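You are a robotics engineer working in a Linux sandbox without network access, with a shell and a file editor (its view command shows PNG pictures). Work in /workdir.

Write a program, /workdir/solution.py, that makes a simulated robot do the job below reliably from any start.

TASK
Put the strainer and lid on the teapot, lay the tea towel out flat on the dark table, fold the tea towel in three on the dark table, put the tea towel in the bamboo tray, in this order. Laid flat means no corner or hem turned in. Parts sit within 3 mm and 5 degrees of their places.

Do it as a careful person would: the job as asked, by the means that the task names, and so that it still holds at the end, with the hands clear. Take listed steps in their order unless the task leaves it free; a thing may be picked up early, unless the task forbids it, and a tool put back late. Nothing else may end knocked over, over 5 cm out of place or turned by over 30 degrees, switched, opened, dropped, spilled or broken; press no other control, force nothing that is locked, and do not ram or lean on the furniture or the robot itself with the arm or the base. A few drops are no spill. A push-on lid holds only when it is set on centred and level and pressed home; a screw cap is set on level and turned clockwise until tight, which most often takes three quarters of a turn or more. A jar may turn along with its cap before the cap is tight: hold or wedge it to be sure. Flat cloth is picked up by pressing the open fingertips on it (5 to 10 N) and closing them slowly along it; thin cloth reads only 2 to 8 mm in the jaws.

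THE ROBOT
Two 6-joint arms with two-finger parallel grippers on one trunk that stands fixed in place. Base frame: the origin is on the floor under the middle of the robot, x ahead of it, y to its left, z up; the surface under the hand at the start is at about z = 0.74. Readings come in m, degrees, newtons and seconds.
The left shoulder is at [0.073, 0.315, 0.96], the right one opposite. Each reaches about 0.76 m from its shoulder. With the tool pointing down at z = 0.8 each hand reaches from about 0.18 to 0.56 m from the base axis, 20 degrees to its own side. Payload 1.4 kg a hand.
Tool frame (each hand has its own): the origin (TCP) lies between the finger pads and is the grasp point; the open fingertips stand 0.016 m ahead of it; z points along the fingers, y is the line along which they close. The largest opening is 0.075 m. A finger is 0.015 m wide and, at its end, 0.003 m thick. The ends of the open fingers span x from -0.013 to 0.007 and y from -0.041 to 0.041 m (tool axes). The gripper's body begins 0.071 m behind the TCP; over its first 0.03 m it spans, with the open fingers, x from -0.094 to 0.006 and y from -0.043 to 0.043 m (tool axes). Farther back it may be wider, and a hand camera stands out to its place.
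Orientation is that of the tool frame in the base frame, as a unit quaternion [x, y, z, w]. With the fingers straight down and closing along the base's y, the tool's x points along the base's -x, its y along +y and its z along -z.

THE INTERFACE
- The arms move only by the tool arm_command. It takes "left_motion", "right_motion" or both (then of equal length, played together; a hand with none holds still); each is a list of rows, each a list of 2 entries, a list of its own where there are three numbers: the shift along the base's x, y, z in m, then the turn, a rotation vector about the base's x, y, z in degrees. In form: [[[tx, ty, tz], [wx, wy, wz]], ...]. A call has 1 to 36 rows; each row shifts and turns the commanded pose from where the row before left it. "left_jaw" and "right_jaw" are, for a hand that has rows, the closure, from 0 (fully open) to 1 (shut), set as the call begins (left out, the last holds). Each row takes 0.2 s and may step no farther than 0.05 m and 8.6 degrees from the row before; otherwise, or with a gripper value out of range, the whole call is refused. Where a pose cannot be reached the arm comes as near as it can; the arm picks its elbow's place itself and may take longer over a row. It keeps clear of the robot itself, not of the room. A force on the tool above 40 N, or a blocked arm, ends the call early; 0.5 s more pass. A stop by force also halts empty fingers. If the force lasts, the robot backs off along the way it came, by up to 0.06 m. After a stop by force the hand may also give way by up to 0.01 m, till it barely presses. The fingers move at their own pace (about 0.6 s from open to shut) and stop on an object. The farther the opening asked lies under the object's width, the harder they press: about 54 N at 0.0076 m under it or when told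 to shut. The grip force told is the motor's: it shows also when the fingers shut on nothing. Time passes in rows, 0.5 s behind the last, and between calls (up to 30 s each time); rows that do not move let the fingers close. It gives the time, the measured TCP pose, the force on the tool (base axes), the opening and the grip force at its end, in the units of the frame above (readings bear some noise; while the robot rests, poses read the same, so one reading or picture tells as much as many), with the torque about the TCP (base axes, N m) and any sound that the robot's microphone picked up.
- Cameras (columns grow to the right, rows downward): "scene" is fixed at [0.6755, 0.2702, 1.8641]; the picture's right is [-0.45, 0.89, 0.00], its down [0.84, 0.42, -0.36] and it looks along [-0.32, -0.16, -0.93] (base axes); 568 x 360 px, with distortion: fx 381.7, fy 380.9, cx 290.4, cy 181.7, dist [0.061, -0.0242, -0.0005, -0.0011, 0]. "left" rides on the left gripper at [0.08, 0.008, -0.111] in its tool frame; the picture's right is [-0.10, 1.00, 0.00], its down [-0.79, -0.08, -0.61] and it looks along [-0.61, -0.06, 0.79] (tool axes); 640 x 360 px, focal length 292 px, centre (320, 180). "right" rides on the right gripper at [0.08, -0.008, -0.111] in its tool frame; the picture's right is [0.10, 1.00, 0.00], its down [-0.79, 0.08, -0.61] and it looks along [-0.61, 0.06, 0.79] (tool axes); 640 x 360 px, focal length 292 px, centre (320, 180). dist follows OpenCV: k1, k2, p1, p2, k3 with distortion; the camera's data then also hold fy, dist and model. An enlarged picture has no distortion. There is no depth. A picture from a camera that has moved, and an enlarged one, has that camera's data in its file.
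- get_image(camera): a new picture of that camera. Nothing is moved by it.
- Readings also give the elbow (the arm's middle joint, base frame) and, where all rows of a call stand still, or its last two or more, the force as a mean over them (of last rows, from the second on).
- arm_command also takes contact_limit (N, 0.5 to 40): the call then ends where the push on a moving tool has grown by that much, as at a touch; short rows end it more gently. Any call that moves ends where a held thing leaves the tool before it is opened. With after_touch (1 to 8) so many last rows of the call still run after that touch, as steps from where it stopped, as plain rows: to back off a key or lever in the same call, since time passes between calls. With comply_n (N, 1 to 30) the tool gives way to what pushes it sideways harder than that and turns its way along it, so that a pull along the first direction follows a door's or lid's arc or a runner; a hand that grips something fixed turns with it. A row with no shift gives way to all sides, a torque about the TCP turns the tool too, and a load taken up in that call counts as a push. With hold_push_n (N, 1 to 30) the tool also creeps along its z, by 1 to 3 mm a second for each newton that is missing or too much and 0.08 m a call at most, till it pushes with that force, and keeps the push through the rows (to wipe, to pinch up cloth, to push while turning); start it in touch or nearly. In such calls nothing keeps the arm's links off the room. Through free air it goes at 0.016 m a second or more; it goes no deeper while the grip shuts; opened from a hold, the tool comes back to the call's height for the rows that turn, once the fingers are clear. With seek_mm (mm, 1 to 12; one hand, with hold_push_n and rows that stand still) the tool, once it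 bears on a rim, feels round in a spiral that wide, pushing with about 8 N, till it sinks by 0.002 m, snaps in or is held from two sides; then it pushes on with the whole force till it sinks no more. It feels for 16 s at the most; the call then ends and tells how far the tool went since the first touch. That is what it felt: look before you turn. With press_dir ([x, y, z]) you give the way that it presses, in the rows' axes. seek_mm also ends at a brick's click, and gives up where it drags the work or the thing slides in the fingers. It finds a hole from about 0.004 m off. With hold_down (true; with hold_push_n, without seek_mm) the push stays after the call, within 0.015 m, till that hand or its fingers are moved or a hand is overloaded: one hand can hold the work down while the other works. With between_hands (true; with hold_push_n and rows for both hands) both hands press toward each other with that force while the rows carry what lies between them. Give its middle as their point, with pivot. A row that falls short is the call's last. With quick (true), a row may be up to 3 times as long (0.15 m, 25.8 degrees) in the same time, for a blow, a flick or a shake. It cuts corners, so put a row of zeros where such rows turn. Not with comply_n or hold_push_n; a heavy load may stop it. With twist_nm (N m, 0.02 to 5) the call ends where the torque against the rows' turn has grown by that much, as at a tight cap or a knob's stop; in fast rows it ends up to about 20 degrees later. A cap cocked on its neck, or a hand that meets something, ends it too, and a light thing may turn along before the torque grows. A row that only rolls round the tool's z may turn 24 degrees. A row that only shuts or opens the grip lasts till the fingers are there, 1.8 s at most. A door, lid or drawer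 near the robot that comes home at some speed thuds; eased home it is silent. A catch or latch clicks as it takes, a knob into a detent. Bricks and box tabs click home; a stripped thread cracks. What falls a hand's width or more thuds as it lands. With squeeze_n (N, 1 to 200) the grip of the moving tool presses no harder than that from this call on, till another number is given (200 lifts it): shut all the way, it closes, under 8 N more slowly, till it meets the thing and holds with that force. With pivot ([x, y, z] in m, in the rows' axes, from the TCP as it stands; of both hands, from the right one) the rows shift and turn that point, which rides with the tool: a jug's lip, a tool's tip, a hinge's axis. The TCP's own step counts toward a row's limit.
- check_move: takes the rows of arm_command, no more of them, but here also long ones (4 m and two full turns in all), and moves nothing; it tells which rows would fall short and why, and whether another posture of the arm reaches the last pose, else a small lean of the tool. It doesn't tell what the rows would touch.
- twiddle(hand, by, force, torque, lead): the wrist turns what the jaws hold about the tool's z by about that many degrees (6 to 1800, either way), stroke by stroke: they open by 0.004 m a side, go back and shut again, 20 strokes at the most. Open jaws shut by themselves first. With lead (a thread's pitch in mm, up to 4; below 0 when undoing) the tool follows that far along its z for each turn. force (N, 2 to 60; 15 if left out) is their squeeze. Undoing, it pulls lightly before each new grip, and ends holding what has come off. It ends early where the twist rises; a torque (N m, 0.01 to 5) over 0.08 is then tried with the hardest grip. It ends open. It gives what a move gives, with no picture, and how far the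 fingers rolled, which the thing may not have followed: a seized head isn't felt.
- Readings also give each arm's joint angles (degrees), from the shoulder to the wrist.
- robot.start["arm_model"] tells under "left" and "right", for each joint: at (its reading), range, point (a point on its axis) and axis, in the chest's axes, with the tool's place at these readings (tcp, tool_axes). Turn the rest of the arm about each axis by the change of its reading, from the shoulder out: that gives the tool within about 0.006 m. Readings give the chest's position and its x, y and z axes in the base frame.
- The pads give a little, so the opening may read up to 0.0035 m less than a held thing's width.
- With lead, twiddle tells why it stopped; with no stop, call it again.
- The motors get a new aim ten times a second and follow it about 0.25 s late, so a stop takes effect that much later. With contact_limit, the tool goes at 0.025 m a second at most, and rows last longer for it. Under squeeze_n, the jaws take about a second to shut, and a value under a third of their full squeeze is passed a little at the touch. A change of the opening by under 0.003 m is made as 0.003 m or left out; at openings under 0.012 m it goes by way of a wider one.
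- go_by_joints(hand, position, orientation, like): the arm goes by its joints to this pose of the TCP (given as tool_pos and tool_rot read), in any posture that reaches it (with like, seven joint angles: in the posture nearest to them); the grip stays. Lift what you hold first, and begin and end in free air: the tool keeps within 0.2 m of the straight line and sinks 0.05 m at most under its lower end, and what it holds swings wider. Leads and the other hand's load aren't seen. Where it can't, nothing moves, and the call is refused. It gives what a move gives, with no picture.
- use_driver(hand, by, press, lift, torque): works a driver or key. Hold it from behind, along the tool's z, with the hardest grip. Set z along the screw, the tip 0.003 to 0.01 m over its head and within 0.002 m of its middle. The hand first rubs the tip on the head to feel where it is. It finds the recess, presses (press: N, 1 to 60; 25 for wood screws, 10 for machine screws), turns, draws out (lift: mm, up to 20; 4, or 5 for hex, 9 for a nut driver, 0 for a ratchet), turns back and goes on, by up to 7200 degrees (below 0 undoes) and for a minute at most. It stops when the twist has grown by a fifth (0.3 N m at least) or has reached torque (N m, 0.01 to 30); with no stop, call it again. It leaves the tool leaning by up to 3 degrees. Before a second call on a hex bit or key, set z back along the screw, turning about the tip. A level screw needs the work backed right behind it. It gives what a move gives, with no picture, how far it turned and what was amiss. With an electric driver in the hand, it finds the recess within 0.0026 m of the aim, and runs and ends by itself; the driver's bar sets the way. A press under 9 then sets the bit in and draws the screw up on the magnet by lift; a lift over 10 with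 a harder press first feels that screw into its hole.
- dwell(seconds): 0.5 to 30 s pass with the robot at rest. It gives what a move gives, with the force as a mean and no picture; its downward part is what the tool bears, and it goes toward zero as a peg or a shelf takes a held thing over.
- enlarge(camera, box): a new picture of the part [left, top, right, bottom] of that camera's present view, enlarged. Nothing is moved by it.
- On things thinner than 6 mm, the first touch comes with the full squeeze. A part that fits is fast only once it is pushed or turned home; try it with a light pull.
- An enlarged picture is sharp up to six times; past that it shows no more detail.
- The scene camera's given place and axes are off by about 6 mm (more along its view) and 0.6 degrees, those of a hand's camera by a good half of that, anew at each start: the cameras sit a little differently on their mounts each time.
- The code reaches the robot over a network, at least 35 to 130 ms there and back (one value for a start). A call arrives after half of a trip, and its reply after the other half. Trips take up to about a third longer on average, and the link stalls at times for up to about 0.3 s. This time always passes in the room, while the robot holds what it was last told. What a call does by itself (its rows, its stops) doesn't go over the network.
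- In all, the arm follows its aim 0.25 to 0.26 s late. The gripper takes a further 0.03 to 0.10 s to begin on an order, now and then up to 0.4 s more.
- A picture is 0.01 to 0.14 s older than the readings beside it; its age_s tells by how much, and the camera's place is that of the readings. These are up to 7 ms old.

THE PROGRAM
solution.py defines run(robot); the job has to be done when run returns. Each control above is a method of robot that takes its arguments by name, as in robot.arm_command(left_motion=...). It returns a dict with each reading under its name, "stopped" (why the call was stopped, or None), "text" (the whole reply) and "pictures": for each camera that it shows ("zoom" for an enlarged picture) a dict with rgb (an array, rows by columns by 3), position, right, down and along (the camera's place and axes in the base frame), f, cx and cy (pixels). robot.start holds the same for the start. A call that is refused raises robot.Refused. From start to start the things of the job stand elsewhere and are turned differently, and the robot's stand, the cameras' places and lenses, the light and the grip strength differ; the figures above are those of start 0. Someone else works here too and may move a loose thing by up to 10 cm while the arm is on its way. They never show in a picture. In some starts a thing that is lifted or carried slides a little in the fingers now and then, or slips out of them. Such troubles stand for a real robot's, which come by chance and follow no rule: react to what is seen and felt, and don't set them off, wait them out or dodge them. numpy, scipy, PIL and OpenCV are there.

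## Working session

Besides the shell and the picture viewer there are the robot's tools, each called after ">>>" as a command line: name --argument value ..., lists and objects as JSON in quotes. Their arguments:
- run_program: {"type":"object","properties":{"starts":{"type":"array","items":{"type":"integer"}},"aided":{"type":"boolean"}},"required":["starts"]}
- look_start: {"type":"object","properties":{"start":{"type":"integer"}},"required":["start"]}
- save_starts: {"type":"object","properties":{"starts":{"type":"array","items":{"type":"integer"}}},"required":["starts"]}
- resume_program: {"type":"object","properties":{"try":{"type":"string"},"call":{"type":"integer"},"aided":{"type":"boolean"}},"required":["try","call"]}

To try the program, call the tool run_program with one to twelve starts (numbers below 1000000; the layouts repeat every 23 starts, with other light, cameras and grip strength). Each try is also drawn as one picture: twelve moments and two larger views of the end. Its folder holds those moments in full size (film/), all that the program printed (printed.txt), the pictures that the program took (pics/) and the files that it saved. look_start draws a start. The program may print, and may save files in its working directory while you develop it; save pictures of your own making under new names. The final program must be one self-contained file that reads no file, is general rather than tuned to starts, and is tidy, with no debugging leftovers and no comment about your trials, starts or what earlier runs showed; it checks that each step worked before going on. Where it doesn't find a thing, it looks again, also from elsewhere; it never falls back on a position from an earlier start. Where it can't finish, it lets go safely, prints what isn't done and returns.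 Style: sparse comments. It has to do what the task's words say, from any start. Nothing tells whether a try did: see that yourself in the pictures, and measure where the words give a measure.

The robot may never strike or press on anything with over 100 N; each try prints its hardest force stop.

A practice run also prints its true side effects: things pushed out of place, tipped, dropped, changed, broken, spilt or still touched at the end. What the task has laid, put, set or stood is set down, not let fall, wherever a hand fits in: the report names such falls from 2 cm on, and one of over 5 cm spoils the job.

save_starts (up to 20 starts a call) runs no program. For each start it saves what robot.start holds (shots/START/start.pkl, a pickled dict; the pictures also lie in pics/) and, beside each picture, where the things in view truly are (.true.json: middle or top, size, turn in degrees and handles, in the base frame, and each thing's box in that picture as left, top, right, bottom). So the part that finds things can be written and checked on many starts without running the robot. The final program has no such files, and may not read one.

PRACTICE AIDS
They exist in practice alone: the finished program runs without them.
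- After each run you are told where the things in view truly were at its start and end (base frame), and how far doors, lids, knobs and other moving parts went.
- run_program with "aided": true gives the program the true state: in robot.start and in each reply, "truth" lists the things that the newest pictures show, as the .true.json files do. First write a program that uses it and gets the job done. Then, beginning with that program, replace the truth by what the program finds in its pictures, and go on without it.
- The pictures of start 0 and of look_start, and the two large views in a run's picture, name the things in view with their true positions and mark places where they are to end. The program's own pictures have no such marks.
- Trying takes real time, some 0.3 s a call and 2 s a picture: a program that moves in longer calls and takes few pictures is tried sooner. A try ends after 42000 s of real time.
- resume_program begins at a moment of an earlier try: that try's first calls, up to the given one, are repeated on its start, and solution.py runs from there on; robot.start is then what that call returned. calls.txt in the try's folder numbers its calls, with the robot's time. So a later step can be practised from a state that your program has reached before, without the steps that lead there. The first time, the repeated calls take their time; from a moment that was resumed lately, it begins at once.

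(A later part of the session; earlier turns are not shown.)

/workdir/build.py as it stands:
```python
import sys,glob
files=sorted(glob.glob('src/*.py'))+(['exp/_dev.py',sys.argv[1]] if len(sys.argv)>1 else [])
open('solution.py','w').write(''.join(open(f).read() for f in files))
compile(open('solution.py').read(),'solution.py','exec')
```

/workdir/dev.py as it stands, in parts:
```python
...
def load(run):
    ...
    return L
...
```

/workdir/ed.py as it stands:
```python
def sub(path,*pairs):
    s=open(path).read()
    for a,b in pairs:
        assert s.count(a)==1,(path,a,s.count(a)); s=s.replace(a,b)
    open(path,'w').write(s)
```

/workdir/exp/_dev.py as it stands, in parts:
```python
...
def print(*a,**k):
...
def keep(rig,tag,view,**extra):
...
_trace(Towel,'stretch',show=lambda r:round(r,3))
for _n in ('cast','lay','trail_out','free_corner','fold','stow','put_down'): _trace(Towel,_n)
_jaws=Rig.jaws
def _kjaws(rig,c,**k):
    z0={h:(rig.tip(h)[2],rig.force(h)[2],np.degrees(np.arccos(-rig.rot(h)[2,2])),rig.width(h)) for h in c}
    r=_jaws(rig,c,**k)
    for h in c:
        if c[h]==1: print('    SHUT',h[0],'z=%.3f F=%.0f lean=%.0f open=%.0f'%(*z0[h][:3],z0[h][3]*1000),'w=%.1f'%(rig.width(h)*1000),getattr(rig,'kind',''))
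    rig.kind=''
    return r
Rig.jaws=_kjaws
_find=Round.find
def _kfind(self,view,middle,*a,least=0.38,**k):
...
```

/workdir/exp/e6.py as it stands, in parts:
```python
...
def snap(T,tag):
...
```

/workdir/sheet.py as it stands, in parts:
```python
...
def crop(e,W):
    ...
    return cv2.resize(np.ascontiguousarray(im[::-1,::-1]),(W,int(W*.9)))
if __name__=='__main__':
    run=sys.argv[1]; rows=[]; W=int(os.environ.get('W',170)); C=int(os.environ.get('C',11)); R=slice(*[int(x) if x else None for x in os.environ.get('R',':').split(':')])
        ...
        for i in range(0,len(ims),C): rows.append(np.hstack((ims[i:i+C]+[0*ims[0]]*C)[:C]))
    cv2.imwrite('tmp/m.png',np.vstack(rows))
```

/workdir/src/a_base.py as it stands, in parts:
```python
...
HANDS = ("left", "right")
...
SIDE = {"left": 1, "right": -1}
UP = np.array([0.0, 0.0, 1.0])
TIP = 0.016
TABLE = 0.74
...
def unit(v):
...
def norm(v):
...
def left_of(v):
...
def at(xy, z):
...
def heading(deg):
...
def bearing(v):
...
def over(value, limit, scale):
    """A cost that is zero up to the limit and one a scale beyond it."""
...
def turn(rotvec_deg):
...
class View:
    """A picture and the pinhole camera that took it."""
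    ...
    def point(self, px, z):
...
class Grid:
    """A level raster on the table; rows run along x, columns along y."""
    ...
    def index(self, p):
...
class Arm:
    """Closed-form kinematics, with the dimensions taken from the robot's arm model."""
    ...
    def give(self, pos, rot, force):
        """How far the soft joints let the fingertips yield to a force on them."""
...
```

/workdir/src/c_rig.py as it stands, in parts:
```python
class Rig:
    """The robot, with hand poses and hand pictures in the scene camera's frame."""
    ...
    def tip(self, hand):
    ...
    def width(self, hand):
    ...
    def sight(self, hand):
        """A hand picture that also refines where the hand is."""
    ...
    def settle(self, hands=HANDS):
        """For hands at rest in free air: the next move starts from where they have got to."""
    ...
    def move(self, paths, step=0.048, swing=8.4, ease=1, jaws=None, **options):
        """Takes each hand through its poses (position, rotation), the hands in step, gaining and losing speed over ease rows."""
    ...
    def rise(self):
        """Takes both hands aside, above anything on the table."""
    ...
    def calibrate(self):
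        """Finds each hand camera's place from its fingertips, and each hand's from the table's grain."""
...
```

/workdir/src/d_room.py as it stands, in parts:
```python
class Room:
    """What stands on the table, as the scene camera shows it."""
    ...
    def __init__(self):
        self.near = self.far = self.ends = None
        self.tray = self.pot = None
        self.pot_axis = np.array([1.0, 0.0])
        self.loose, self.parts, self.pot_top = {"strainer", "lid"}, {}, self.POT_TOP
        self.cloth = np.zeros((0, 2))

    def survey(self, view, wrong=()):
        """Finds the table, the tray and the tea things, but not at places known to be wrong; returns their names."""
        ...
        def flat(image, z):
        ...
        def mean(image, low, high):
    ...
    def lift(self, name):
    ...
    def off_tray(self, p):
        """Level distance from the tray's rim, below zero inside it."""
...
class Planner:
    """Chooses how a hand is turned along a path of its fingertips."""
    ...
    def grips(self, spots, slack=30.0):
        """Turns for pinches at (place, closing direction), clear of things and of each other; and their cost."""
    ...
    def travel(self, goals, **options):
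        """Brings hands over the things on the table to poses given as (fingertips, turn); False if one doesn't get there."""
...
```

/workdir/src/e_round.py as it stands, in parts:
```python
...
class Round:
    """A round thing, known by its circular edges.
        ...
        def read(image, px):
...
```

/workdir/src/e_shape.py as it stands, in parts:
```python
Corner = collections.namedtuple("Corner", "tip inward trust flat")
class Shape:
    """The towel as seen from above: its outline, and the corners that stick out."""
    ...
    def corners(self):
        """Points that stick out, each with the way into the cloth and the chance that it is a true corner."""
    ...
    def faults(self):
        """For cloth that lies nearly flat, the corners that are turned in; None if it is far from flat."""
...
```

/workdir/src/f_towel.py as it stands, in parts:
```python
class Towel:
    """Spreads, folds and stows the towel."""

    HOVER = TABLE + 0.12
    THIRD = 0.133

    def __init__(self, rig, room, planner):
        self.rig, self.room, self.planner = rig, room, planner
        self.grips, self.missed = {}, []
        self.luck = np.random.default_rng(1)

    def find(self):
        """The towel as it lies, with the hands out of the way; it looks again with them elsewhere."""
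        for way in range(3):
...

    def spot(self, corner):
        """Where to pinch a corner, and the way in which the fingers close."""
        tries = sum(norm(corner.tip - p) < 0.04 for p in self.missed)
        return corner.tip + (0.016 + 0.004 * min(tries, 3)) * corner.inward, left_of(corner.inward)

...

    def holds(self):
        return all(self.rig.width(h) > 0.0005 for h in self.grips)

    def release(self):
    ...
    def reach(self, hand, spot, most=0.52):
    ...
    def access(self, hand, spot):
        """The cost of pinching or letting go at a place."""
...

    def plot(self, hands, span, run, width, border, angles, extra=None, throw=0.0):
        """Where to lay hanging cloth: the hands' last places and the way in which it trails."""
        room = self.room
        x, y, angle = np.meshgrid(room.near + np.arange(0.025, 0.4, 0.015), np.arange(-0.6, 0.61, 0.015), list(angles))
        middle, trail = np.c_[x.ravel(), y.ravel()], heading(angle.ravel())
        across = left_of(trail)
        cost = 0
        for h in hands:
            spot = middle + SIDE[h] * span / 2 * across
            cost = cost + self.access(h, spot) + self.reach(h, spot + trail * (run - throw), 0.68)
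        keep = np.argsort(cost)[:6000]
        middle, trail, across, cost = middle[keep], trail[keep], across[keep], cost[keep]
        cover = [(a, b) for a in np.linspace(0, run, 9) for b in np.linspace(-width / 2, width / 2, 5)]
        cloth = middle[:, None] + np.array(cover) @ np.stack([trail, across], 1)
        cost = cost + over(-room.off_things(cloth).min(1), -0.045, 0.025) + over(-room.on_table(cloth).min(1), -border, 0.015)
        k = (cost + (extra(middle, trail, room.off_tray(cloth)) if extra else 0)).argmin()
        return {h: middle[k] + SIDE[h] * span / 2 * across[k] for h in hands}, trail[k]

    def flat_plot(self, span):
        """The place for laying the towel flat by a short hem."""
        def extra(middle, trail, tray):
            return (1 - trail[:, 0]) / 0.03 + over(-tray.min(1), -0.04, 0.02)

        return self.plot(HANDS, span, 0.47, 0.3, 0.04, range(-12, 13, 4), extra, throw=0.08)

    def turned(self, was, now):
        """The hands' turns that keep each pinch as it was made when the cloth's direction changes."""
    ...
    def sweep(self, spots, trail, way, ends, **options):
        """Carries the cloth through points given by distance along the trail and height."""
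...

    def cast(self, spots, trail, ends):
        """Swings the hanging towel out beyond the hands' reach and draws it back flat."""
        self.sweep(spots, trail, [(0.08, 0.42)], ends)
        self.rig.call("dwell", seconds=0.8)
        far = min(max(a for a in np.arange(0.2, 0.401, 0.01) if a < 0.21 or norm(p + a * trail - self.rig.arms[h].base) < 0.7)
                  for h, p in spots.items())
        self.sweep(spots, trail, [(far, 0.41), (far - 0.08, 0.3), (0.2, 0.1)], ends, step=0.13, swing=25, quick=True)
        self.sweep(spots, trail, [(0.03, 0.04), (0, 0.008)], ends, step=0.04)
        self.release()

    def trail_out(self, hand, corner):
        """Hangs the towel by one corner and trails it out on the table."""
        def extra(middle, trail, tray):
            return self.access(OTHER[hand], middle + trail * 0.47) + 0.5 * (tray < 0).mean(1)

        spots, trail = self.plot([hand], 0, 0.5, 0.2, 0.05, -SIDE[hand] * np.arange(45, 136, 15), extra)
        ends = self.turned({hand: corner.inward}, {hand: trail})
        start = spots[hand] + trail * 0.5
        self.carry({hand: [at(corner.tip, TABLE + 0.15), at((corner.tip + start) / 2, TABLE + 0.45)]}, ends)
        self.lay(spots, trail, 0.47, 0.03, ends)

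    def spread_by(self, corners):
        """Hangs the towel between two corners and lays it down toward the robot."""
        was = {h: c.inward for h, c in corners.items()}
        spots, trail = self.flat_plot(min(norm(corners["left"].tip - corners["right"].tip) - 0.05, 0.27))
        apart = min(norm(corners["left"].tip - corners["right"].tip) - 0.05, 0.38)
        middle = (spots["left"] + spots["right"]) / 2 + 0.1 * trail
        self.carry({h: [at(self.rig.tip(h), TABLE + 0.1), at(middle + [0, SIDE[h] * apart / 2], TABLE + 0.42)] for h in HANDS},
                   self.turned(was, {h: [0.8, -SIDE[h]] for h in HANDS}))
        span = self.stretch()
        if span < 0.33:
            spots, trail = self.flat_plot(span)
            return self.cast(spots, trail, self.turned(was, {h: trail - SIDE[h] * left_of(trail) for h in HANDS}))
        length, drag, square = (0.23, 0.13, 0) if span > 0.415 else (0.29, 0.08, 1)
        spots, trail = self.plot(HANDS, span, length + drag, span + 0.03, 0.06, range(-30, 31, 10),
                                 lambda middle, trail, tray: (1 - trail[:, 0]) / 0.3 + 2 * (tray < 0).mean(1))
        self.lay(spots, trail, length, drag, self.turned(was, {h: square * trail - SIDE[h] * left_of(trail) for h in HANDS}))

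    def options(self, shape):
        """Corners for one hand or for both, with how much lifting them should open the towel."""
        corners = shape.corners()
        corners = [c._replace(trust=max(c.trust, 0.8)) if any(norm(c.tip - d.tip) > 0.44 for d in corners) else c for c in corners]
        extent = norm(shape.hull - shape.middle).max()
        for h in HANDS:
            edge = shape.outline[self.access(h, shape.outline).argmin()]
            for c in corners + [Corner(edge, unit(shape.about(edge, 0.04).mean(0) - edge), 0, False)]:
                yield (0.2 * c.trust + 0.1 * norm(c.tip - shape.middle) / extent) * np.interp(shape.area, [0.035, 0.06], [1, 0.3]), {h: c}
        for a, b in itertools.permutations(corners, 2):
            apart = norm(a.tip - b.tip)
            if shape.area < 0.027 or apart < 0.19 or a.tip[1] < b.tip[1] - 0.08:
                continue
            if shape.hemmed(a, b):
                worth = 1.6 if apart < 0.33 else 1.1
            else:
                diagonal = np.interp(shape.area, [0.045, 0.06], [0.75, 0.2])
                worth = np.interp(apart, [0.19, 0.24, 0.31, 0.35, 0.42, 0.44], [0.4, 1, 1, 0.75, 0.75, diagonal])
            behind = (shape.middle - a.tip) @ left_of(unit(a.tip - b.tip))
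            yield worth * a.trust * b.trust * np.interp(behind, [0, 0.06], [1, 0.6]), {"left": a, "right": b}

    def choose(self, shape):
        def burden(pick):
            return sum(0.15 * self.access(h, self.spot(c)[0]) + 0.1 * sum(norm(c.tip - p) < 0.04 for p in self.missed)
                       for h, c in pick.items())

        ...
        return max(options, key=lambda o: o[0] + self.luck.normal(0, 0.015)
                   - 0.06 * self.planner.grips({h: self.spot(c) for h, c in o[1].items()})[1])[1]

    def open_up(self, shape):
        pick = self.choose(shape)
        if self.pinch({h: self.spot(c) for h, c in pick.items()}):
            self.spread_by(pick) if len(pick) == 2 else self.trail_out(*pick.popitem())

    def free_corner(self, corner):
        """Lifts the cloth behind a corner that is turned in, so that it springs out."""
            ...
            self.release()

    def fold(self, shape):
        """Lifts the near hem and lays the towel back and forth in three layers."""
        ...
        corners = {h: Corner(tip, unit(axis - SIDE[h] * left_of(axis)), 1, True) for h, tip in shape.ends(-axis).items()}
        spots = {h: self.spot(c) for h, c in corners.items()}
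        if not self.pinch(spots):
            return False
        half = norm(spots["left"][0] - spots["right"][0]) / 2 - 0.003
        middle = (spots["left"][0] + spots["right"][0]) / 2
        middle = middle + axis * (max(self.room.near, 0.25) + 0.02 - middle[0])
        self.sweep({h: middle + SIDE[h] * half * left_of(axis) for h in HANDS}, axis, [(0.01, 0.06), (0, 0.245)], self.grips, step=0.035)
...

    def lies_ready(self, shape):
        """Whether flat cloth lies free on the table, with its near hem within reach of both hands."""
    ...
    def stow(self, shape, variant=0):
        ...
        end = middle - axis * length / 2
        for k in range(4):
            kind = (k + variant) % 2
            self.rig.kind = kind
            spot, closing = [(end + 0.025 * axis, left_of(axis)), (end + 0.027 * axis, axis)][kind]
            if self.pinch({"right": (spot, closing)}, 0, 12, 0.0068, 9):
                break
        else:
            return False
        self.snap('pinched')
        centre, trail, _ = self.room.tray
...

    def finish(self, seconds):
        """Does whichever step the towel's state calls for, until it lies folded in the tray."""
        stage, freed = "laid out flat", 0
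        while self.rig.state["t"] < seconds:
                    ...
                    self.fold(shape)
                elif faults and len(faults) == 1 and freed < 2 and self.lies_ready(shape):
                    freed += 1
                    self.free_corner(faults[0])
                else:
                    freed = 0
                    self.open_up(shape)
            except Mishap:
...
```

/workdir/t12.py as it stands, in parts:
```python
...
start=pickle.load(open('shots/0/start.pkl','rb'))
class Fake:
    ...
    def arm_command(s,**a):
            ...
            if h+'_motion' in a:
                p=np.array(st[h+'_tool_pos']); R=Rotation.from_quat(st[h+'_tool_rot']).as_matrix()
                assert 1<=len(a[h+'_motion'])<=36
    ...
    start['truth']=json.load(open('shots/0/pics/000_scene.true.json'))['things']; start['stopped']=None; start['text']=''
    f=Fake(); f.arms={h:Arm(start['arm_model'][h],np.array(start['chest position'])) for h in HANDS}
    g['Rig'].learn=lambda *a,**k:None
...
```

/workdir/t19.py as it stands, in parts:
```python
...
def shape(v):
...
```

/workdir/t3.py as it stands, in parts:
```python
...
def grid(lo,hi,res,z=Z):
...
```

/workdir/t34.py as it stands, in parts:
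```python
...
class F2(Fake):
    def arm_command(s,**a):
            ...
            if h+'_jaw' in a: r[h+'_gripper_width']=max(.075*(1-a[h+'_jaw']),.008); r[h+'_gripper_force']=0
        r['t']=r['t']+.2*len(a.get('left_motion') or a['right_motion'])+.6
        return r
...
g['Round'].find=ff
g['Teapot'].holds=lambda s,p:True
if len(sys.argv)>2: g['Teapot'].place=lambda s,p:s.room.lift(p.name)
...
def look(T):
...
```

```bash
cd /workdir && python3 - <<'E'
from ed import sub
s=open('src/f_towel.py').read()
a=s.index('    def spot(self, corner):'); b=s.index('    def holds(self):')
s=s[:a]+'''    def ways(self, corner):
        """Ways to pinch a corner, each a place and the line along which the fingers close."""
        return [(corner.tip + inset * corner.inward, heading(bearing(corner.inward) + angle)) for inset, angle in self.PINCHES]

    def pinch(self, ways, closure=0.5, slack=30.0, least=0.0008, press=6):
        """Pinches the cloth up with each hand named, trying its ways in turn; lets go if one hand has no luck."""
        rig, spots = self.rig, {}

        def pose(h, z):
            floor = TABLE + 0.006 * (self.room.off_tray(spots[h][0]) < 0)
            return at(spots[h][0], floor + z) - TIP * rots[h][:, 2], rots[h]

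        def pressed(h):
            pos, rot = pose(h, -0.006)
            return pos - rig.arms[h].give(pos, rot, press * UP), rot

        for k, tries in enumerate(zip(*ways.values())):
            hands = [h for h in ways if h not in self.grips]
            spots.update({h: way for h, way in zip(ways, tries) if h in hands})
            rots, jaws = self.planner.grips(spots, slack)[0], dict.fromkeys(hands, closure)
            if k:
                rig.move({h: [(rig.pos(h) + 0.015 * UP, rig.rot(h))] for h in hands}, step=0.04)
            elif self.planner.travel({h: (at(spots[h][0], self.HOVER), rots[h]) for h in hands}, jaws=jaws):
                for h in hands:
                    rig.sight(h)
            else:
                break
            rig.move({h: [pose(h, 0.022)] for h in hands}, step=0.04, jaws=jaws)
            rig.settle(hands)
            rig.move({h: [pose(h, 0), pressed(h)] for h in hands}, step=0.012)
            self.shot(hands, k, 'open')
            rig.jaws(dict.fromkeys(hands, 1), rows=2)
            self.shot(hands, k, 'shut')
            self.grips.update({h: rots[h] for h in hands if rig.width(h) >= least})
            if len(self.grips) == len(ways):
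                self.missed = []
                return True
        self.missed += [spots[h][0] for h in ways if h not in self.grips]
        self.grips = rots
        self.release()
        return False

'''+s[b:]
a=s.index('    def cast(self, spots'); b=s.index('    def trail_out(')
s=s[:a]+'''    def lay_flat(self, span, was):
        """Takes the towel, hanging by a short hem, out as far as the arms reach and lays it back toward the robot."""
        spots, trail = self.flat_plot(span)
        ends = self.turned(was, {h: trail - SIDE[h] * left_of(trail) for h in HANDS})
        runs = np.arange(0.39, 0.451, 0.005)
        run = max(runs[self.far_reach(spots, trail * runs[:, None]) < 0.5], default=0.39)
        self.sweep(spots, trail, [(run, 0.425)], ends, ease=5)
        self.snap('hung')
        way = np.array([(0.85, 0.385), (0.6, 0.3), (0.31, 0.2), (0.11, 0.1), (0, self.LET_GO)]) * [run, 1]
        self.sweep(spots, trail, way, ends, step=0.04, ease=2)
        self.snap('low')
        self.release()

'''+s[b:]
a=s.index('    def free_corner('); b=s.index('    def fold(')
s=s[:a]+s[b:]
open('src/f_towel.py','w').write(s)
sub('src/f_towel.py',
('''    THIRD = 0.133
''','''    LET_GO = 0.045
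    THIRD = 0.133
    PINCHES = (0.015, 90), (0.012, 0), (0.027, 90)
'''),
('''extra=None, throw=0.0):''','''extra=None):'''),
('''self.reach(h, spot + trail * (run - throw), 0.68)''','''self.reach(h, spot + trail * run, 0.7)'''),
('''    def flat_plot(self, span):
        """The place for laying the towel flat by a short hem."""
        def extra(middle, trail, tray):
            return (1 - trail[:, 0]) / 0.03 + over(-tray.min(1), -0.04, 0.02)

        return self.plot(HANDS, span, 0.47, 0.3, 0.04, range(-12, 13, 4), extra, throw=0.08)
''','''    def far_reach(self, spots, shift):
        """The cost of holding the towel high up, a shift away from the hands' places."""
        return sum(over(norm(p + shift - self.rig.arms[h].base), 0.73, 0.012) + over((p + shift)[..., 0], self.room.far - 0.06, 0.012)
                   for h, p in spots.items())

    def flat_plot(self, span):
        """The place for laying the towel flat by a short hem."""
        def extra(middle, trail, tray):
            spots = {h: middle + SIDE[h] * span / 2 * left_of(trail) for h in HANDS}
            return ((1 - trail[:, 0]) / 0.03 + over(-tray.min(1), -0.04, 0.02) + 0.5 * self.far_reach(spots, 0.42 * trail)
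                    + sum(over(-p[:, 0], -0.285, 0.025) for p in spots.values()))

        return self.plot(HANDS, span, 0.4, 0.3, 0.04, range(-12, 13, 4), extra)
'''),
('''            spots, trail = self.flat_plot(span)
            return self.cast(spots, trail, self.turned(was, {h: trail - SIDE[h] * left_of(trail) for h in HANDS}))
''','''            return self.lay_flat(span, was)
'''),
('''            behind = (shape.middle - a.tip) @ left_of(unit(a.tip - b.tip))
            yield worth * a.trust * b.trust * np.interp(behind, [0, 0.06], [1, 0.6]), {"left": a, "right": b}
''','''            behind = (shape.cells - a.tip) @ left_of(unit(a.tip - b.tip))
            draped = min((behind > 0.02).sum(), (behind < -0.02).sum()) * shape.grid.cell ** 2
            worth *= 1 - np.interp(draped, [0.0003, 0.0015], [0, 0.7]) * np.interp(shape.area, [0.048, 0.058], [0, 1])
            yield worth * a.trust * b.trust * np.interp(behind.mean(), [0, 0.06], [1, 0.6]), {"left": a, "right": b}
'''),
('''self.access(h, self.spot(c)[0])''','''self.access(h, self.ways(c)[0][0])'''),
('''[:6]
''','''[:10]
'''),
('''{h: self.spot(c) for h, c in o[1].items()}''','''{h: self.ways(c)[0] for h, c in o[1].items()}'''),
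('''{h: self.spot(c) for h, c in pick.items()}''','''{h: self.ways(c) for h, c in pick.items()}'''),
('''        spots = {h: self.spot(c) for h, c in corners.items()}
        if not self.pinch(spots):
            return False
        half = norm(spots["left"][0] - spots["right"][0]) / 2 - 0.003
        middle = (spots["left"][0] + spots["right"][0]) / 2
''','''        if not self.pinch({h: self.ways(c) for h, c in corners.items()}):
            return False
        half = norm(corners["left"].tip - corners["right"].tip) / 2 - 0.014
        middle = (corners["left"].tip + corners["right"].tip) / 2 + 0.011 * axis
'''),
('''        for k in range(4):
            kind = (k + variant) % 2
            self.rig.kind = kind
            spot, closing = [(end + 0.025 * axis, left_of(axis)), (end + 0.027 * axis, axis)][kind]
            if self.pinch({"right": (spot, closing)}, 0, 12, 0.0068, 9):
                break
        else:
            return False
''','''        spot = end + 0.026 * axis
        if not self.pinch({"right": ([(spot, left_of(axis)), (spot, axis)] * 3)[variant:variant + 4]}, 0, 12, 0.0068, 9):
            return False
'''),
('''                elif faults and len(faults) == 1 and freed < 2 and self.lies_ready(shape):
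                    freed += 1
                    self.free_corner(faults[0])
                else:
                    freed = 0
''','''                else:
'''),
('''stage, freed = "laid out flat", 0''','''stage = "laid out flat"'''))
sub('exp/_dev.py',
("('cast','lay','trail_out','free_corner','fold','stow','put_down')","('lay_flat','lay','trail_out','fold','stow','put_down')"),
('''getattr(rig,'kind',''))
    rig.kind=''
''','''getattr(rig,'kind',{}).get(h,''))
'''),
("_find=Round.find","""def _shot(T,hands,k,tag):
    rig=T.rig; rig.kind={h:(k,T.names[h][k],T.flat[h]) for h in hands} if T.names else {}
    for h in hands:
        if T.names and T.flat[h] and tag=='shut':
            v=rig.look(h,[213,100,427,220]); keep(rig,'hand',v,hand=h,kind=rig.kind[h],w=rig.width(h),tip=rig.tip(h))
Towel.shot=_shot; Towel.names=None
_find=Round.find"""))
E
cat > exp/e16.py <<'E'
STY=dict(B=(.015,90),T=(.012,0),P=(.014,45),Q=(.014,135),R=(.017,65),S=(.017,115),D=(.027,90))
_rng=np.random.default_rng(int(_time.time()*1e3)%100000)
_pinch=Towel.pinch; _ways=Towel.ways; _made={}
def _w(T,c):
    w=_ways(T,c); _made[id(w)]=c; return w
def _p(T,ways,*a):
    T.names=None
    if not a:
        T.names={}; T.flat={}
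        for h in ways:
            c=_made[id(ways[h])]; rest=[_rng.choice(list(g)) for g in _rng.permutation(['T','PQ','RS','D'])]
            T.names[h]=['B']+rest[:3] if not(T.again and _rng.random()<.5) else rest[:1]+['B']+rest[1:3]
            T.flat[h]=bool(c.flat); ways[h]=[(c.tip+STY[n][0]*c.inward,heading(bearing(c.inward)+STY[n][1])) for n in T.names[h]]
    r=_pinch(T,ways,*a)
    for e in [e for e in _LOG if e['tag']=='look'][-1:]: e['names']=T.names
    return r
Towel.pinch=_p; Towel.ways=_w; Towel.again=False
@guarded
def run(robot):
    seed=int(robot.start['pictures']['scene']['position'][0]*1e4)
    Towel.variant=seed%2
    rig, room = Rig(robot), Room()
    planner = Planner(rig, room); towel=Towel(rig, room, planner)
    rig.rise(); room.survey(rig.look("scene")); rig.calibrate()
    if seed//2%3==0:
        def ready(shape): towel.again=True; return False
        towel.lies_ready=ready; print('RELAY')
    towel.finish(360); print('DONE')
E
python3 build.py exp/e16.py && sed -i "s/g\['Teapot'\].holds=lambda s,p:True/g['Teapot'].holds=lambda s,p:True; g['Rig'].width=lambda s,h:.008 if np.random.rand()<.8 or sys._getframe(1).f_code.co_name!='pinch' else 0/" t34.py && python3 t34.py 21 2>&1 | grep -v "truth\|SHUT" | cut -c1-200 | tail -70
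```

```text
   trail_out -> None t 29.6
LOOK 010_start9 2 0.05 [0.458 0.173] None False False cpu 4
   choose -> {'l': (array([0.35, 0.12]), 1.0, True), 'r': (array([ 0.4 , -0.34]), 0.8, False)} t 34.400000000000006
   stretch -> 0.452 t 47.40000000000002
   lay -> None t 54.40000000000003
LOOK 010_start9 4 0.046 [0.427 0.23 ] None False False cpu 7
   choose -> {'r': (array([ 0.31, -0.3 ]), 0.31, False)} t 59.00000000000003
   lay -> None t 76.4
   trail_out -> None t 76.4
LOOK 010_start9 6 0.094 [0.435 0.265] None False False cpu 8
   choose -> {'l': (array([0.32, 0.14]), 0.1, False)} t 80.6
   lay -> None t 105.19999999999993
   trail_out -> None t 105.19999999999993
LOOK 010_start9 8 0.1 [0.416 0.284] None False False cpu 10
   choose -> {'l': (array([0.32, 0.14]), 0.0, False)} t 109.59999999999992
   lay -> None t 128.59999999999988
   trail_out -> None t 128.59999999999988
LOOK 010_start9 11 0.115 [0.409 0.302] 2 False False cpu 11
   choose -> {'l': (array([0.32, 0.15]), 0.0, False)} t 133.39999999999986
   lay -> None t 152.79999999999984
   trail_out -> None t 152.79999999999984
LOOK 011_start9 17 0.124 [0.422 0.303] 1 False False cpu 13
   choose -> {'r': (array([ 0.32, -0.12]), 0.0, False)} t 157.79999999999984
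   lay -> None t 175.99999999999977
   trail_out -> None t 175.99999999999977
LOOK 011_start9 24 0.122 [0.428 0.305] 1 False False cpu 15
   choose -> {'l': (array([0.32, 0.17]), 0.0, False)} t 180.39999999999978
   lay -> None t 200.19999999999973
   trail_out -> None t 200.19999999999973
LOOK 015_start9 1 0.11 [0.414 0.334] None False False cpu 18
   choose -> {'l': (array([0.57, 0.14]), 1.0, True), 'r': (array([ 0.53, -0.15]), 1.0, True)} t 205.19999999999973
   !! left 15 [0.556 0.137 0.876] [-0.04 -0.2  -0.98] margin -4.4
   !! right 15 [ 0.524 -0.14   0.876] [ 0. -0. -1.] margin 1.1
   stretch -> 0.427 t 219.7999999999996
   lay -> None t 226.79999999999959
LOOK 015_start9 9 0.046 [0.314 0.22 ] None False False cpu 21
   choose -> {'r': (array([ 0.39, -0.15]), 0.22, False)} t 230.59999999999957
   lay -> None t 247.39999999999952
   trail_out -> None t 247.39999999999952
LOOK 015_start9 15 0.021 [0.206 0.135] None False False cpu 22
   choose -> {'r': (array([ 0.57, -0.43]), 0.42, False)} t 249.79999999999953
   !! right 11 [ 0.549 -0.429  0.876] [ 0.17 -0.02 -0.98] margin 1.4
   lay -> None t 267.19999999999965
   trail_out -> None t 267.19999999999965
LOOK 016_start9 6 0.031 [0.312 0.104] None False False cpu 23
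   choose -> {'r': (array([ 0.31, -0.13]), 0.26, False)} t 269.79999999999967
   lay -> None t 287.1999999999999
   trail_out -> None t 287.1999999999999
LOOK 016_start9 13 0.043 [0.334 0.183] None False False cpu 25
   choose -> {'r': (array([ 0.55, -0.45]), 0.1, False)} t 291.5999999999999
   !! right 10 [ 0.548 -0.435  0.876] [ 0.04 -0.17 -0.98] margin 1.6
   lay -> None t 313.60000000000014
   trail_out -> None t 313.60000000000014
Traceback (most recent call last):
  File "solution.py", line 1653, in run
    try: f(robot)
         ~^^^^^^^
  File "solution.py", line 1686, in run
    towel.finish(360); print('DONE')
    ~~~~~~~~~~~~^^^^^
  File "solution.py", line 1528, in finish
    shape = self.find()
  File "solution.py", line 1226, in find
    if shape := self.look():
                ~~~~~~~~~^^
  File "/workdir/t34.py", line 34, in look
    r,i=seq.pop(0); v=load(r)['log'][i]['v']; t=time.time(); s=g['Shape'](v,Grid([.15,-.65],[.85,.35],.001)); fl=s.faults()
        ~~~~~~~^^^
IndexError: pop from empty list
```

```bash
cd /workdir && python3 t34.py 9 2>&1 | grep -v "truth\|SHUT\|^\[" | cut -c1-200 | head -56; grep -n "" tmp/moves.txt | grep -B1 -A4 "tip=\[ *0.[67]" | tail -14 | cut -c1-220
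```

```text
LOOK 010_start9 0 0.023 [0.266 0.15 ] None False False cpu 3
   choose -> {'l': (array([0.38, 0.01]), 0.57, False)} t 9.999999999999998
   lay -> None t 29.400000000000006
   trail_out -> None t 29.400000000000006
LOOK 010_start9 2 0.05 [0.458 0.173] None False False cpu 5
   choose -> {'l': (array([0.35, 0.12]), 1.0, True), 'r': (array([ 0.4 , -0.34]), 0.8, False)} t 34.20000000000001
   stretch -> 0.452 t 46.800000000000026
   lay -> None t 53.80000000000003
LOOK 010_start9 4 0.046 [0.427 0.23 ] None False False cpu 7
   choose -> {'l': (array([0.31, 0.12]), 0.29, False)} t 58.20000000000003
   lay -> None t 82.2
   trail_out -> None t 82.2
LOOK 010_start9 6 0.094 [0.435 0.265] None False False cpu 9
   choose -> {'l': (array([0.24, 0.12]), 0.8, False), 'r': (array([ 0.25, -0.11]), 1.0, True)} t 85.6
   !! right 4 [ 0.253 -0.117  0.741] [ 0.06  0.34 -0.94] margin -0.8
   !! right 2 [ 0.253 -0.117  0.741] [ 0.06  0.34 -0.94] margin -0.8
   stretch -> 0.436 t 102.19999999999995
   lay -> None t 109.39999999999992
LOOK 010_start9 8 0.1 [0.416 0.284] None False False cpu 11
   choose -> {'l': (array([0.25, 0.13]), 0.8, False), 'r': (array([ 0.25, -0.13]), 1.0, True)} t 114.19999999999992
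   stretch -> 0.432 t 128.79999999999987
   lay -> None t 135.79999999999984
LOOK 010_start9 11 0.115 [0.409 0.302] 2 False False cpu 14
   choose -> {'l': (array([0.26, 0.14]), 0.8, False), 'r': (array([ 0.26, -0.14]), 0.8, False)} t 140.19999999999985
   stretch -> 0.442 t 159.59999999999968
   lay -> None t 166.59999999999965
LOOK 011_start9 17 0.124 [0.422 0.303] 1 False False cpu 17
   choose -> {'l': (array([0.25, 0.17]), 1.0, True), 'r': (array([ 0.26, -0.12]), 0.8, False)} t 170.99999999999966
   stretch -> 0.423 t 185.39999999999955
   lay -> None t 192.39999999999952
LOOK 011_start9 24 0.122 [0.428 0.305] 1 False False cpu 20
   choose -> {'l': (array([0.27, 0.17]), 0.8, True), 'r': (array([ 0.23, -0.08]), 0.8, False)} t 196.79999999999953
   stretch -> 0.449 t 223.39999999999935
   lay -> None t 230.59999999999934
LOOK 015_start9 1 0.11 [0.414 0.334] None False False cpu 24
   choose -> {'l': (array([0.57, 0.14]), 1.0, True), 'r': (array([ 0.53, -0.15]), 1.0, True)} t 234.99999999999935
   !! right 14 [ 0.524 -0.14   0.876] [-0. -0. -1.] margin 1.2
   stretch -> 0.427 t 249.39999999999924
   lay -> None t 256.5999999999992
LOOK 015_start9 9 0.046 [0.314 0.22 ] None False False cpu 26
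   choose -> {'l': (array([0.52, 0.02]), 1.0, True)} t 259.7999999999993
   lay -> None t 284.5999999999995
   trail_out -> None t 284.5999999999995
LOOK 015_start9 15 0.021 [0.206 0.135] None False False cpu 28
   choose -> {'r': (array([ 0.57, -0.43]), 0.42, False)} t 288.19999999999953
   !! right 11 [ 0.549 -0.429  0.876] [ 0.17 -0.02 -0.98] margin 1.5
   lay -> None t 305.9999999999997
   trail_out -> None t 305.9999999999997
LOOK 016_start9 6 0.031 [0.312 0.104] None False False cpu 30
   choose -> {'r': (array([ 0.31, -0.13]), 0.26, False)} t 308.39999999999975
   lay -> None t 330.8
   trail_out -> None t 330.8
LOOK 016_start9 13 0.043 [0.334 0.183] None False False cpu 31
   choose -> {'r': (array([ 0.31, -0.34]), 0.8, True)} t 334.20000000000005
   lay -> None t 351.4000000000002
   trail_out -> None t 351.4000000000002
--
305:170 t=223 n=1 | l tip=[0.382 0.225 1.16 ] lag=[ 0. -0.  0.] z=[ 0.6 -0.4 -0.6] F=[-0. -0. -0.] w=8.0/0 | r tip=[ 0.382 -0.225  1.16 ] lag=[-0.  0. -0.] z=[ 0.6  0.4 -0.7] F=[-0. -1. -0.] w=8.0/0 
306:171 t=226 n=9 | l tip=[0.672 0.15  1.   ] lag=[ 0. -0.  0.] z=[ 0.7 -0.3 -0.6] F=[-0. -0. -0.] w=8.0/0 | r tip=[ 0.672 -0.3    1.   ] lag=[-0.  0. -0.] z=[ 0.7  0.1 -0.7] F=[-0. -1. -0.] w=8.0/0 
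307:173 t=229 n=12 | l tip=[0.312 0.15  0.748] lag=[ 0. -0.  0.] z=[-0. -0. -1.] F=[-0. -0. -0.] w=8.0/0 | r tip=[ 0.312 -0.3    0.748] lag=[ 0. -0. -0.] z=[-0.1 -0.1 -1. ] F=[-0. -1. -0.] w=8.0/0 
308:174 t=230 n=1 | l tip=[0.312 0.15  0.748] lag=[ 0. -0. -0.] z=[-0. -0. -1.] F=[-0. -0. -0.] w=8.0/0 | r tip=[ 0.312 -0.3    0.748] lag=[0. 0. 0.] z=[-0.1 -0.1 -1. ] F=[-0. -1. -0.] w=8.0/0 
309:175 t=231 n=2 | l tip=[0.312 0.15  0.798] lag=[0. 0. 0.] z=[-0. -0. -1.] F=[-0. -0. -0.] w=8.0/0 | r tip=[ 0.312 -0.3    0.798] lag=[0. 0. 0.] z=[-0.1 -0.1 -1. ] F=[-0. -1. -0.] w=8.0/0 
310:176 t=235 n=19 | l tip=[0.195 0.534 0.97 ] lag=[0. 0. 0.] z=[ 0. -0. -1.] F=[-0. -0. -0.] w=8.0/0 | r tip=[ 0.195 -0.534  0.97 ] lag=[0. 0. 0.] z=[ 0.  0. -1.] F=[-0. -1. -0.] w=8.0/0 
--
320:190 t=249 n=1 | l tip=[0.382 0.214 1.16 ] lag=[ 0. -0.  0.] z=[ 0.5 -0.2 -0.8] F=[-0. -0. -0.] w=8.0/0 | r tip=[ 0.382 -0.214  1.16 ] lag=[-0.  0. -0.] z=[ 0.6  0.2 -0.8] F=[-0. -1. -0.] w=8.0/0 
321:191 t=252 n=8 | l tip=[0.672 0.139 1.   ] lag=[ 0. -0.  0.] z=[ 0.7 -0.  -0.7] F=[-0. -0. -0.] w=8.0/0 | r tip=[ 0.672 -0.289  1.   ] lag=[-0.  0. -0.] z=[ 0.6  0.  -0.8] F=[-0. -1. -0.] w=8.0/0 
322:193 t=255 n=13 | l tip=[0.312 0.139 0.748] lag=[-0. -0. -0.] z=[-0.   0.2 -1. ] F=[-0. -0. -0.] w=8.0/0 | r tip=[ 0.312 -0.289  0.748] lag=[-0.  0. -0.] z=[ 0. -0. -1.] F=[-0. -1. -0.] w=8.0/0 
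323:194 t=256 n=1 | l tip=[0.312 0.139 0.748] lag=[-0. -0. -0.] z=[-0.   0.2 -1. ] F=[-0. -0. -0.] w=8.0/0 | r tip=[ 0.312 -0.289  0.748] lag=[ 0.  0. -0.] z=[ 0. -0. -1.] F=[-0. -1. -0.] w=8.0/0 
324:195 t=257 n=2 | l tip=[0.312 0.139 0.798] lag=[0. 0. 0.] z=[-0.   0.2 -1. ] F=[-0. -0. -0.] w=8.0/0 | r tip=[ 0.312 -0.289  0.798] lag=[0. 0. 0.] z=[ 0. -0. -1.] F=[-0. -1. -0.] w=8.0/0 
325:196 t=260 n=13 | l tip=[0.195 0.534 0.97 ] lag=[0. 0. 0.] z=[-0. -0. -1.] F=[-0. -0. -0.] w=8.0/0 | r tip=[ 0.195 -0.534  0.97 ] lag=[-0.  0.  0.] z=[ 0.  0. -1.] F=[-0. -1. -0.] w=8.0/0 
```

```bash
cd /workdir && cat > t40.py <<'E'
# lay_flat kinematics on all layouts
from t12 import *
import io,contextlib
for n in range(23):
    st=pickle.load(open(f'shots/{n}/start.pkl','rb')); start.update(st); start['stopped']=None; start['text']=''
    f=Fake(); f.arms={h:Arm(start['arm_model'][h],np.array(start['chest position'])) for h in HANDS}
    rig=Rig(f); room=Room(); room.survey(View(start['pictures']['scene'])); room.lift('lid'); room.lift('strainer')
    if room.pot is None or room.tray is None: print(n,'unseen'); continue
    P=Planner(rig,room); T=Towel(rig,room,P); rig.width=lambda h:.002; T.snap=lambda t:log.append((t,[rig.tip(h).round(2) for h in HANDS],rig.rot('left')[:,2].round(1))); log=[]
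    W=[]; ac=f.arm_command
    def g(**a):
        P0={h:(np.array(f.st[h+'_tool_pos']),Rotation.from_quat(f.st[h+'_tool_rot']).as_matrix()) for h in HANDS}
        if 'left_motion' in a and 'right_motion' in a:
            for k in range(len(a['left_motion'])):
                P0={h:(P0[h][0]+a[h+'_motion'][k][0],turn(a[h+'_motion'][k][1])@P0[h][1]) for h in HANDS}
                W.append(norm(np.subtract(*[p+R@f.arms[h].wrist for h,(p,R) in P0.items()])))
        return ac(**a)
    f.arm_command=g
    o=io.StringIO()
    with contextlib.redirect_stdout(o):
        spots,trail=T.flat_plot(.276); was={h:unit([1,-SIDE[h]]) for h in HANDS}
        T.grips=P.grips({h:(spots[h],left_of(was[h])) for h in HANDS})[0]
        P.travel({h:(at(spots[h],TABLE),T.grips[h]) for h in HANDS}); print('MARK'); W.clear()
        T.stretch=lambda:.276
        T.spread_by({h:Corner(spots[h]-.015*was[h],was[h],1,True) for h in HANDS})
    L=o.getvalue().split('MARK')[1].strip().splitlines()
    print(n,'near %.3f'%room.near,'spots',spots['left'].round(3),spots['right'].round(3),round(bearing(trail)),'far',log[0][1][0],log[0][2],'end',log[1][2],'rows',[l.split()[1] for l in L[::2]],'margins',[float(l.split()[-1]) for l in L[:6]],'wrists %.2f'%min(W))
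E
python3 t40.py
```

```text
0 near 0.204 spots [0.289 0.138] [ 0.289 -0.138] 0 far [0.74 0.14 1.17] [ 0.9 -0.3 -0. ] end [ 0.1 -0.1 -1. ] rows ['9', '12', '16', '1', '2'] margins [24.0, 24.1, 13.4, 13.3, 18.9, 18.8] wrists 0.26
1 near 0.244 spots [0.299 0.018] [ 0.299 -0.258] 0 far [0.74 0.02 1.16] [ 0.9 -0.4  0.2] end [-0.  -0.1 -1. ] rows ['9', '12', '16', '1', '2'] margins [19.6, 25.5, 8.8, 20.9, 12.1, 25.4] wrists 0.26
2 near 0.236 spots [0.291 0.138] [ 0.291 -0.138] 0 far [0.74 0.14 1.17] [ 0.9 -0.3 -0. ] end [ 0.1 -0.1 -1. ] rows ['9', '12', '16', '1', '2'] margins [25.0, 25.0, 12.5, 12.5, 18.0, 18.0] wrists 0.26
3 near 0.192 spots [0.262 0.033] [ 0.262 -0.243] 0 far [0.68 0.03 1.16] [ 0.9 -0.4 -0.2] end [ 0.1 -0.1 -1. ] rows ['9', '11', '15', '1', '2'] margins [10.5, 10.6, 7.2, 24.4, 9.4, 9.5] wrists 0.26
4 near 0.194 spots [0.294 0.078] [ 0.294 -0.198] 0 far [0.73 0.08 1.17] [ 0.9 -0.4 -0. ] end [ 0.1 -0.1 -1. ] rows ['9', '11', '16', '1', '2'] margins [26.5, 26.5, 10.3, 22.4, 15.5, 25.4] wrists 0.26
5 near 0.210 spots [0.295 0.138] [ 0.295 -0.138] 0 far [0.74 0.14 1.17] [ 0.9 -0.3 -0. ] end [ 0.1 -0.1 -1. ] rows ['9', '12', '16', '1', '2'] margins [27.0, 27.0, 10.8, 10.8, 16.3, 16.3] wrists 0.26
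6 near 0.194 spots [0.264 0.093] [ 0.264 -0.183] 0 far [0.68 0.09 1.17] [ 0.9 -0.4 -0.2] end [ 0.1 -0.1 -1. ] rows ['9', '11', '15', '1', '2'] margins [11.5, 11.6, 13.2, 22.0, 10.5, 10.5] wrists 0.26
7 near 0.288 spots [0.328 0.138] [ 0.328 -0.138] 0 far [0.77 0.14 1.17] [ 0.9 -0.3  0.1] end [-0.  -0.2 -1. ] rows ['9', '12', '16', '1', '2'] margins [28.6, 28.6, 10.6, 10.6, 14.3, 14.3] wrists 0.26
8 near 0.298 spots [0.338 0.093] [ 0.338 -0.183] 0 far [0.77 0.09 1.16] [ 0.9 -0.4  0.2] end [-0.  -0.1 -1. ] rows ['9', '12', '16', '1', '2'] margins [22.8, 28.0, 7.7, 17.0, 11.1, 22.0] wrists 0.26
9 near 0.242 spots [0.282 0.138] [ 0.282 -0.138] 0 far [0.73 0.14 1.16] [ 0.9 -0.3 -0. ] end [ 0.1 -0.1 -1. ] rows ['9', '12', '16', '1', '2'] margins [20.6, 20.5, 16.2, 16.2, 19.5, 19.5] wrists 0.26
10 near 0.190 spots [0.29  0.138] [ 0.29  -0.138] 0 far [0.72 0.14 1.16] [ 0.9 -0.3 -0. ] end [ 0.1 -0.1 -1. ] rows ['9', '11', '15', '1', '2'] margins [24.5, 24.6, 23.3, 23.2, 23.5, 23.5] wrists 0.26
11 near 0.230 spots [0.285 0.153] [ 0.285 -0.123] 0 far [0.73 0.15 1.16] [ 1.  -0.3 -0. ] end [ 0.1 -0.1 -1. ] rows ['9', '12', '16', '1', '2'] margins [22.0, 22.0, 16.4, 13.4, 20.9, 18.8] wrists 0.26
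12 near 0.308 spots [0.348 0.153] [ 0.348 -0.123] 0 far [0.77 0.15 1.17] [ 0.9 -0.3  0.1] end [ 0.1 -0.1 -1. ] rows ['9', '12', '16', '1', '2'] margins [26.0, 26.0, 12.2, 9.2, 17.1, 12.5] wrists 0.26
13 near 0.246 spots [0.286 0.153] [ 0.286 -0.123] 0 far [0.74 0.15 1.16] [ 1.  -0.3 -0. ] end [ 0.1 -0.1 -1. ] rows ['9', '12', '16', '1', '2'] margins [22.5, 22.5, 16.0, 13.0, 21.5, 18.5] wrists 0.26
14 near 0.240 spots [0.295 0.078] [ 0.295 -0.198] 0 far [0.74 0.08 1.16] [ 0.9 -0.4  0.2] end [ 0.1 -0.1 -1. ] rows ['9', '12', '16', '1', '2'] margins [27.0, 27.0, 15.8, 14.6, 22.0, 21.3] wrists 0.26
15 near 0.246 spots [ 0.286 -0.057] [ 0.286 -0.333] 0 far [ 0.71 -0.06  1.17] [ 0.8 -0.5  0.2] end [-0.  -0.1 -1. ] rows ['10', '12', '16', '1', '2'] margins [21.9, 21.5, 7.5, 17.5, 10.2, 21.3] wrists 0.25
16 near 0.204 spots [0.289 0.138] [ 0.289 -0.138] 0 far [0.73 0.14 1.17] [ 0.9 -0.3 -0. ] end [ 0.1 -0.1 -1. ] rows ['9', '12', '16', '1', '2'] margins [24.0, 24.0, 15.4, 15.5, 20.8, 20.9] wrists 0.26
17 near 0.276 spots [0.316 0.078] [ 0.316 -0.198] 0 far [0.76 0.08 1.16] [ 0.9 -0.4  0.2] end [-0.  -0.1 -1. ] rows ['9', '12', '16', '1', '2'] margins [25.7, 27.6, 8.7, 8.8, 12.2, 11.1] wrists 0.26
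18 near 0.304 spots [0.344 0.138] [ 0.344 -0.138] 0 far [0.77 0.14 1.17] [ 0.9 -0.3  0.1] end [-0.  -0.2 -1. ] rows ['9', '12', '16', '1', '2'] margins [26.8, 26.9, 10.2, 10.2, 13.6, 13.6] wrists 0.26
19 near 0.194 spots [0.294 0.138] [ 0.294 -0.138] 0 far [0.72 0.14 1.17] [ 0.9 -0.3 -0. ] end [ 0.1 -0.1 -1. ] rows ['9', '11', '15', '1', '2'] margins [26.5, 26.5, 21.7, 21.6, 25.5, 25.5] wrists 0.26
20 near 0.196 spots [ 0.266 -0.057] [ 0.266 -0.333] 0 far [ 0.68 -0.06  1.17] [ 0.8 -0.5 -0. ] end [ 0.1 -0.1 -1. ] rows ['9', '11', '15', '1', '2'] margins [10.8, 12.5, 7.2, 8.5, 11.5, 11.5] wrists 0.26
21 near 0.296 spots [ 0.326 -0.012] [ 0.346 -0.288] 4 far [0.74 0.02 1.16] [ 0.9 -0.4  0.2] end [-0.  -0.1 -1. ] rows ['10', '11', '16', '1', '2'] margins [22.5, 26.6, 8.0, 12.0, 10.8, 16.2] wrists 0.26
22 near 0.284 spots [0.324 0.138] [ 0.324 -0.138] 0 far [0.77 0.14 1.17] [ 0.9 -0.3  0.1] end [-0.  -0.2 -1. ] rows ['9', '12', '16', '1', '2'] margins [28.6, 28.6, 10.2, 10.2, 13.9, 14.0] wrists 0.26
```

```bash
cd /workdir && cat > t41.py <<'E'
# re-run Towel.choose on logged looks: python3 t41.py RUN starts -> sheet
from sheet import *
from multiprocessing import Pool
def one(s):
    L=load(f'{sys.argv[1]}_start{s}'); start=dict(L['start']); start['pictures']={}
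    class R: pass
    r=R(); r.start=start; rig=Rig(r); ims=[]
    for i,e in list(enumerate(e for e in L['log'] if e['tag']=='look'))[slice(*[int(x) if x else None for x in os.environ.get('R',':').split(':')])]:
        room=Room(); room.__dict__.update(e['room']); T=Towel(rig,room,Planner(rig,room)); v=e['v']
        c=v.point(np.array(v.rgb.shape[1::-1])/2,TABLE)[:2]; sh=Shape(v,Grid(c-.33,c+.33,.001))
        e['pick']={h:tuple(k) for h,k in T.choose(sh).items()}; im=crop(e,W); fl=sh.faults()
        cv2.putText(im,f"{s}.{i} {sh.area:.3f} {fl and len(fl)}",(3,12),0,0.42,(0,255,255),1); ims.append(im)
    return [np.hstack((ims[i:i+C]+[0*ims[0]]*C)[:C]) for i in range(0,len(ims),C)]
W=int(os.environ.get('W',150)); C=int(os.environ.get('C',12))
if __name__=='__main__': cv2.imwrite('tmp/m.png',np.vstack(sum(Pool(2).map(one,sys.argv[2:]),[])))
E
R=0:12 python3 t41.py 019 230 233 234 237 239 242 250 251
```

```text
(no output)
```

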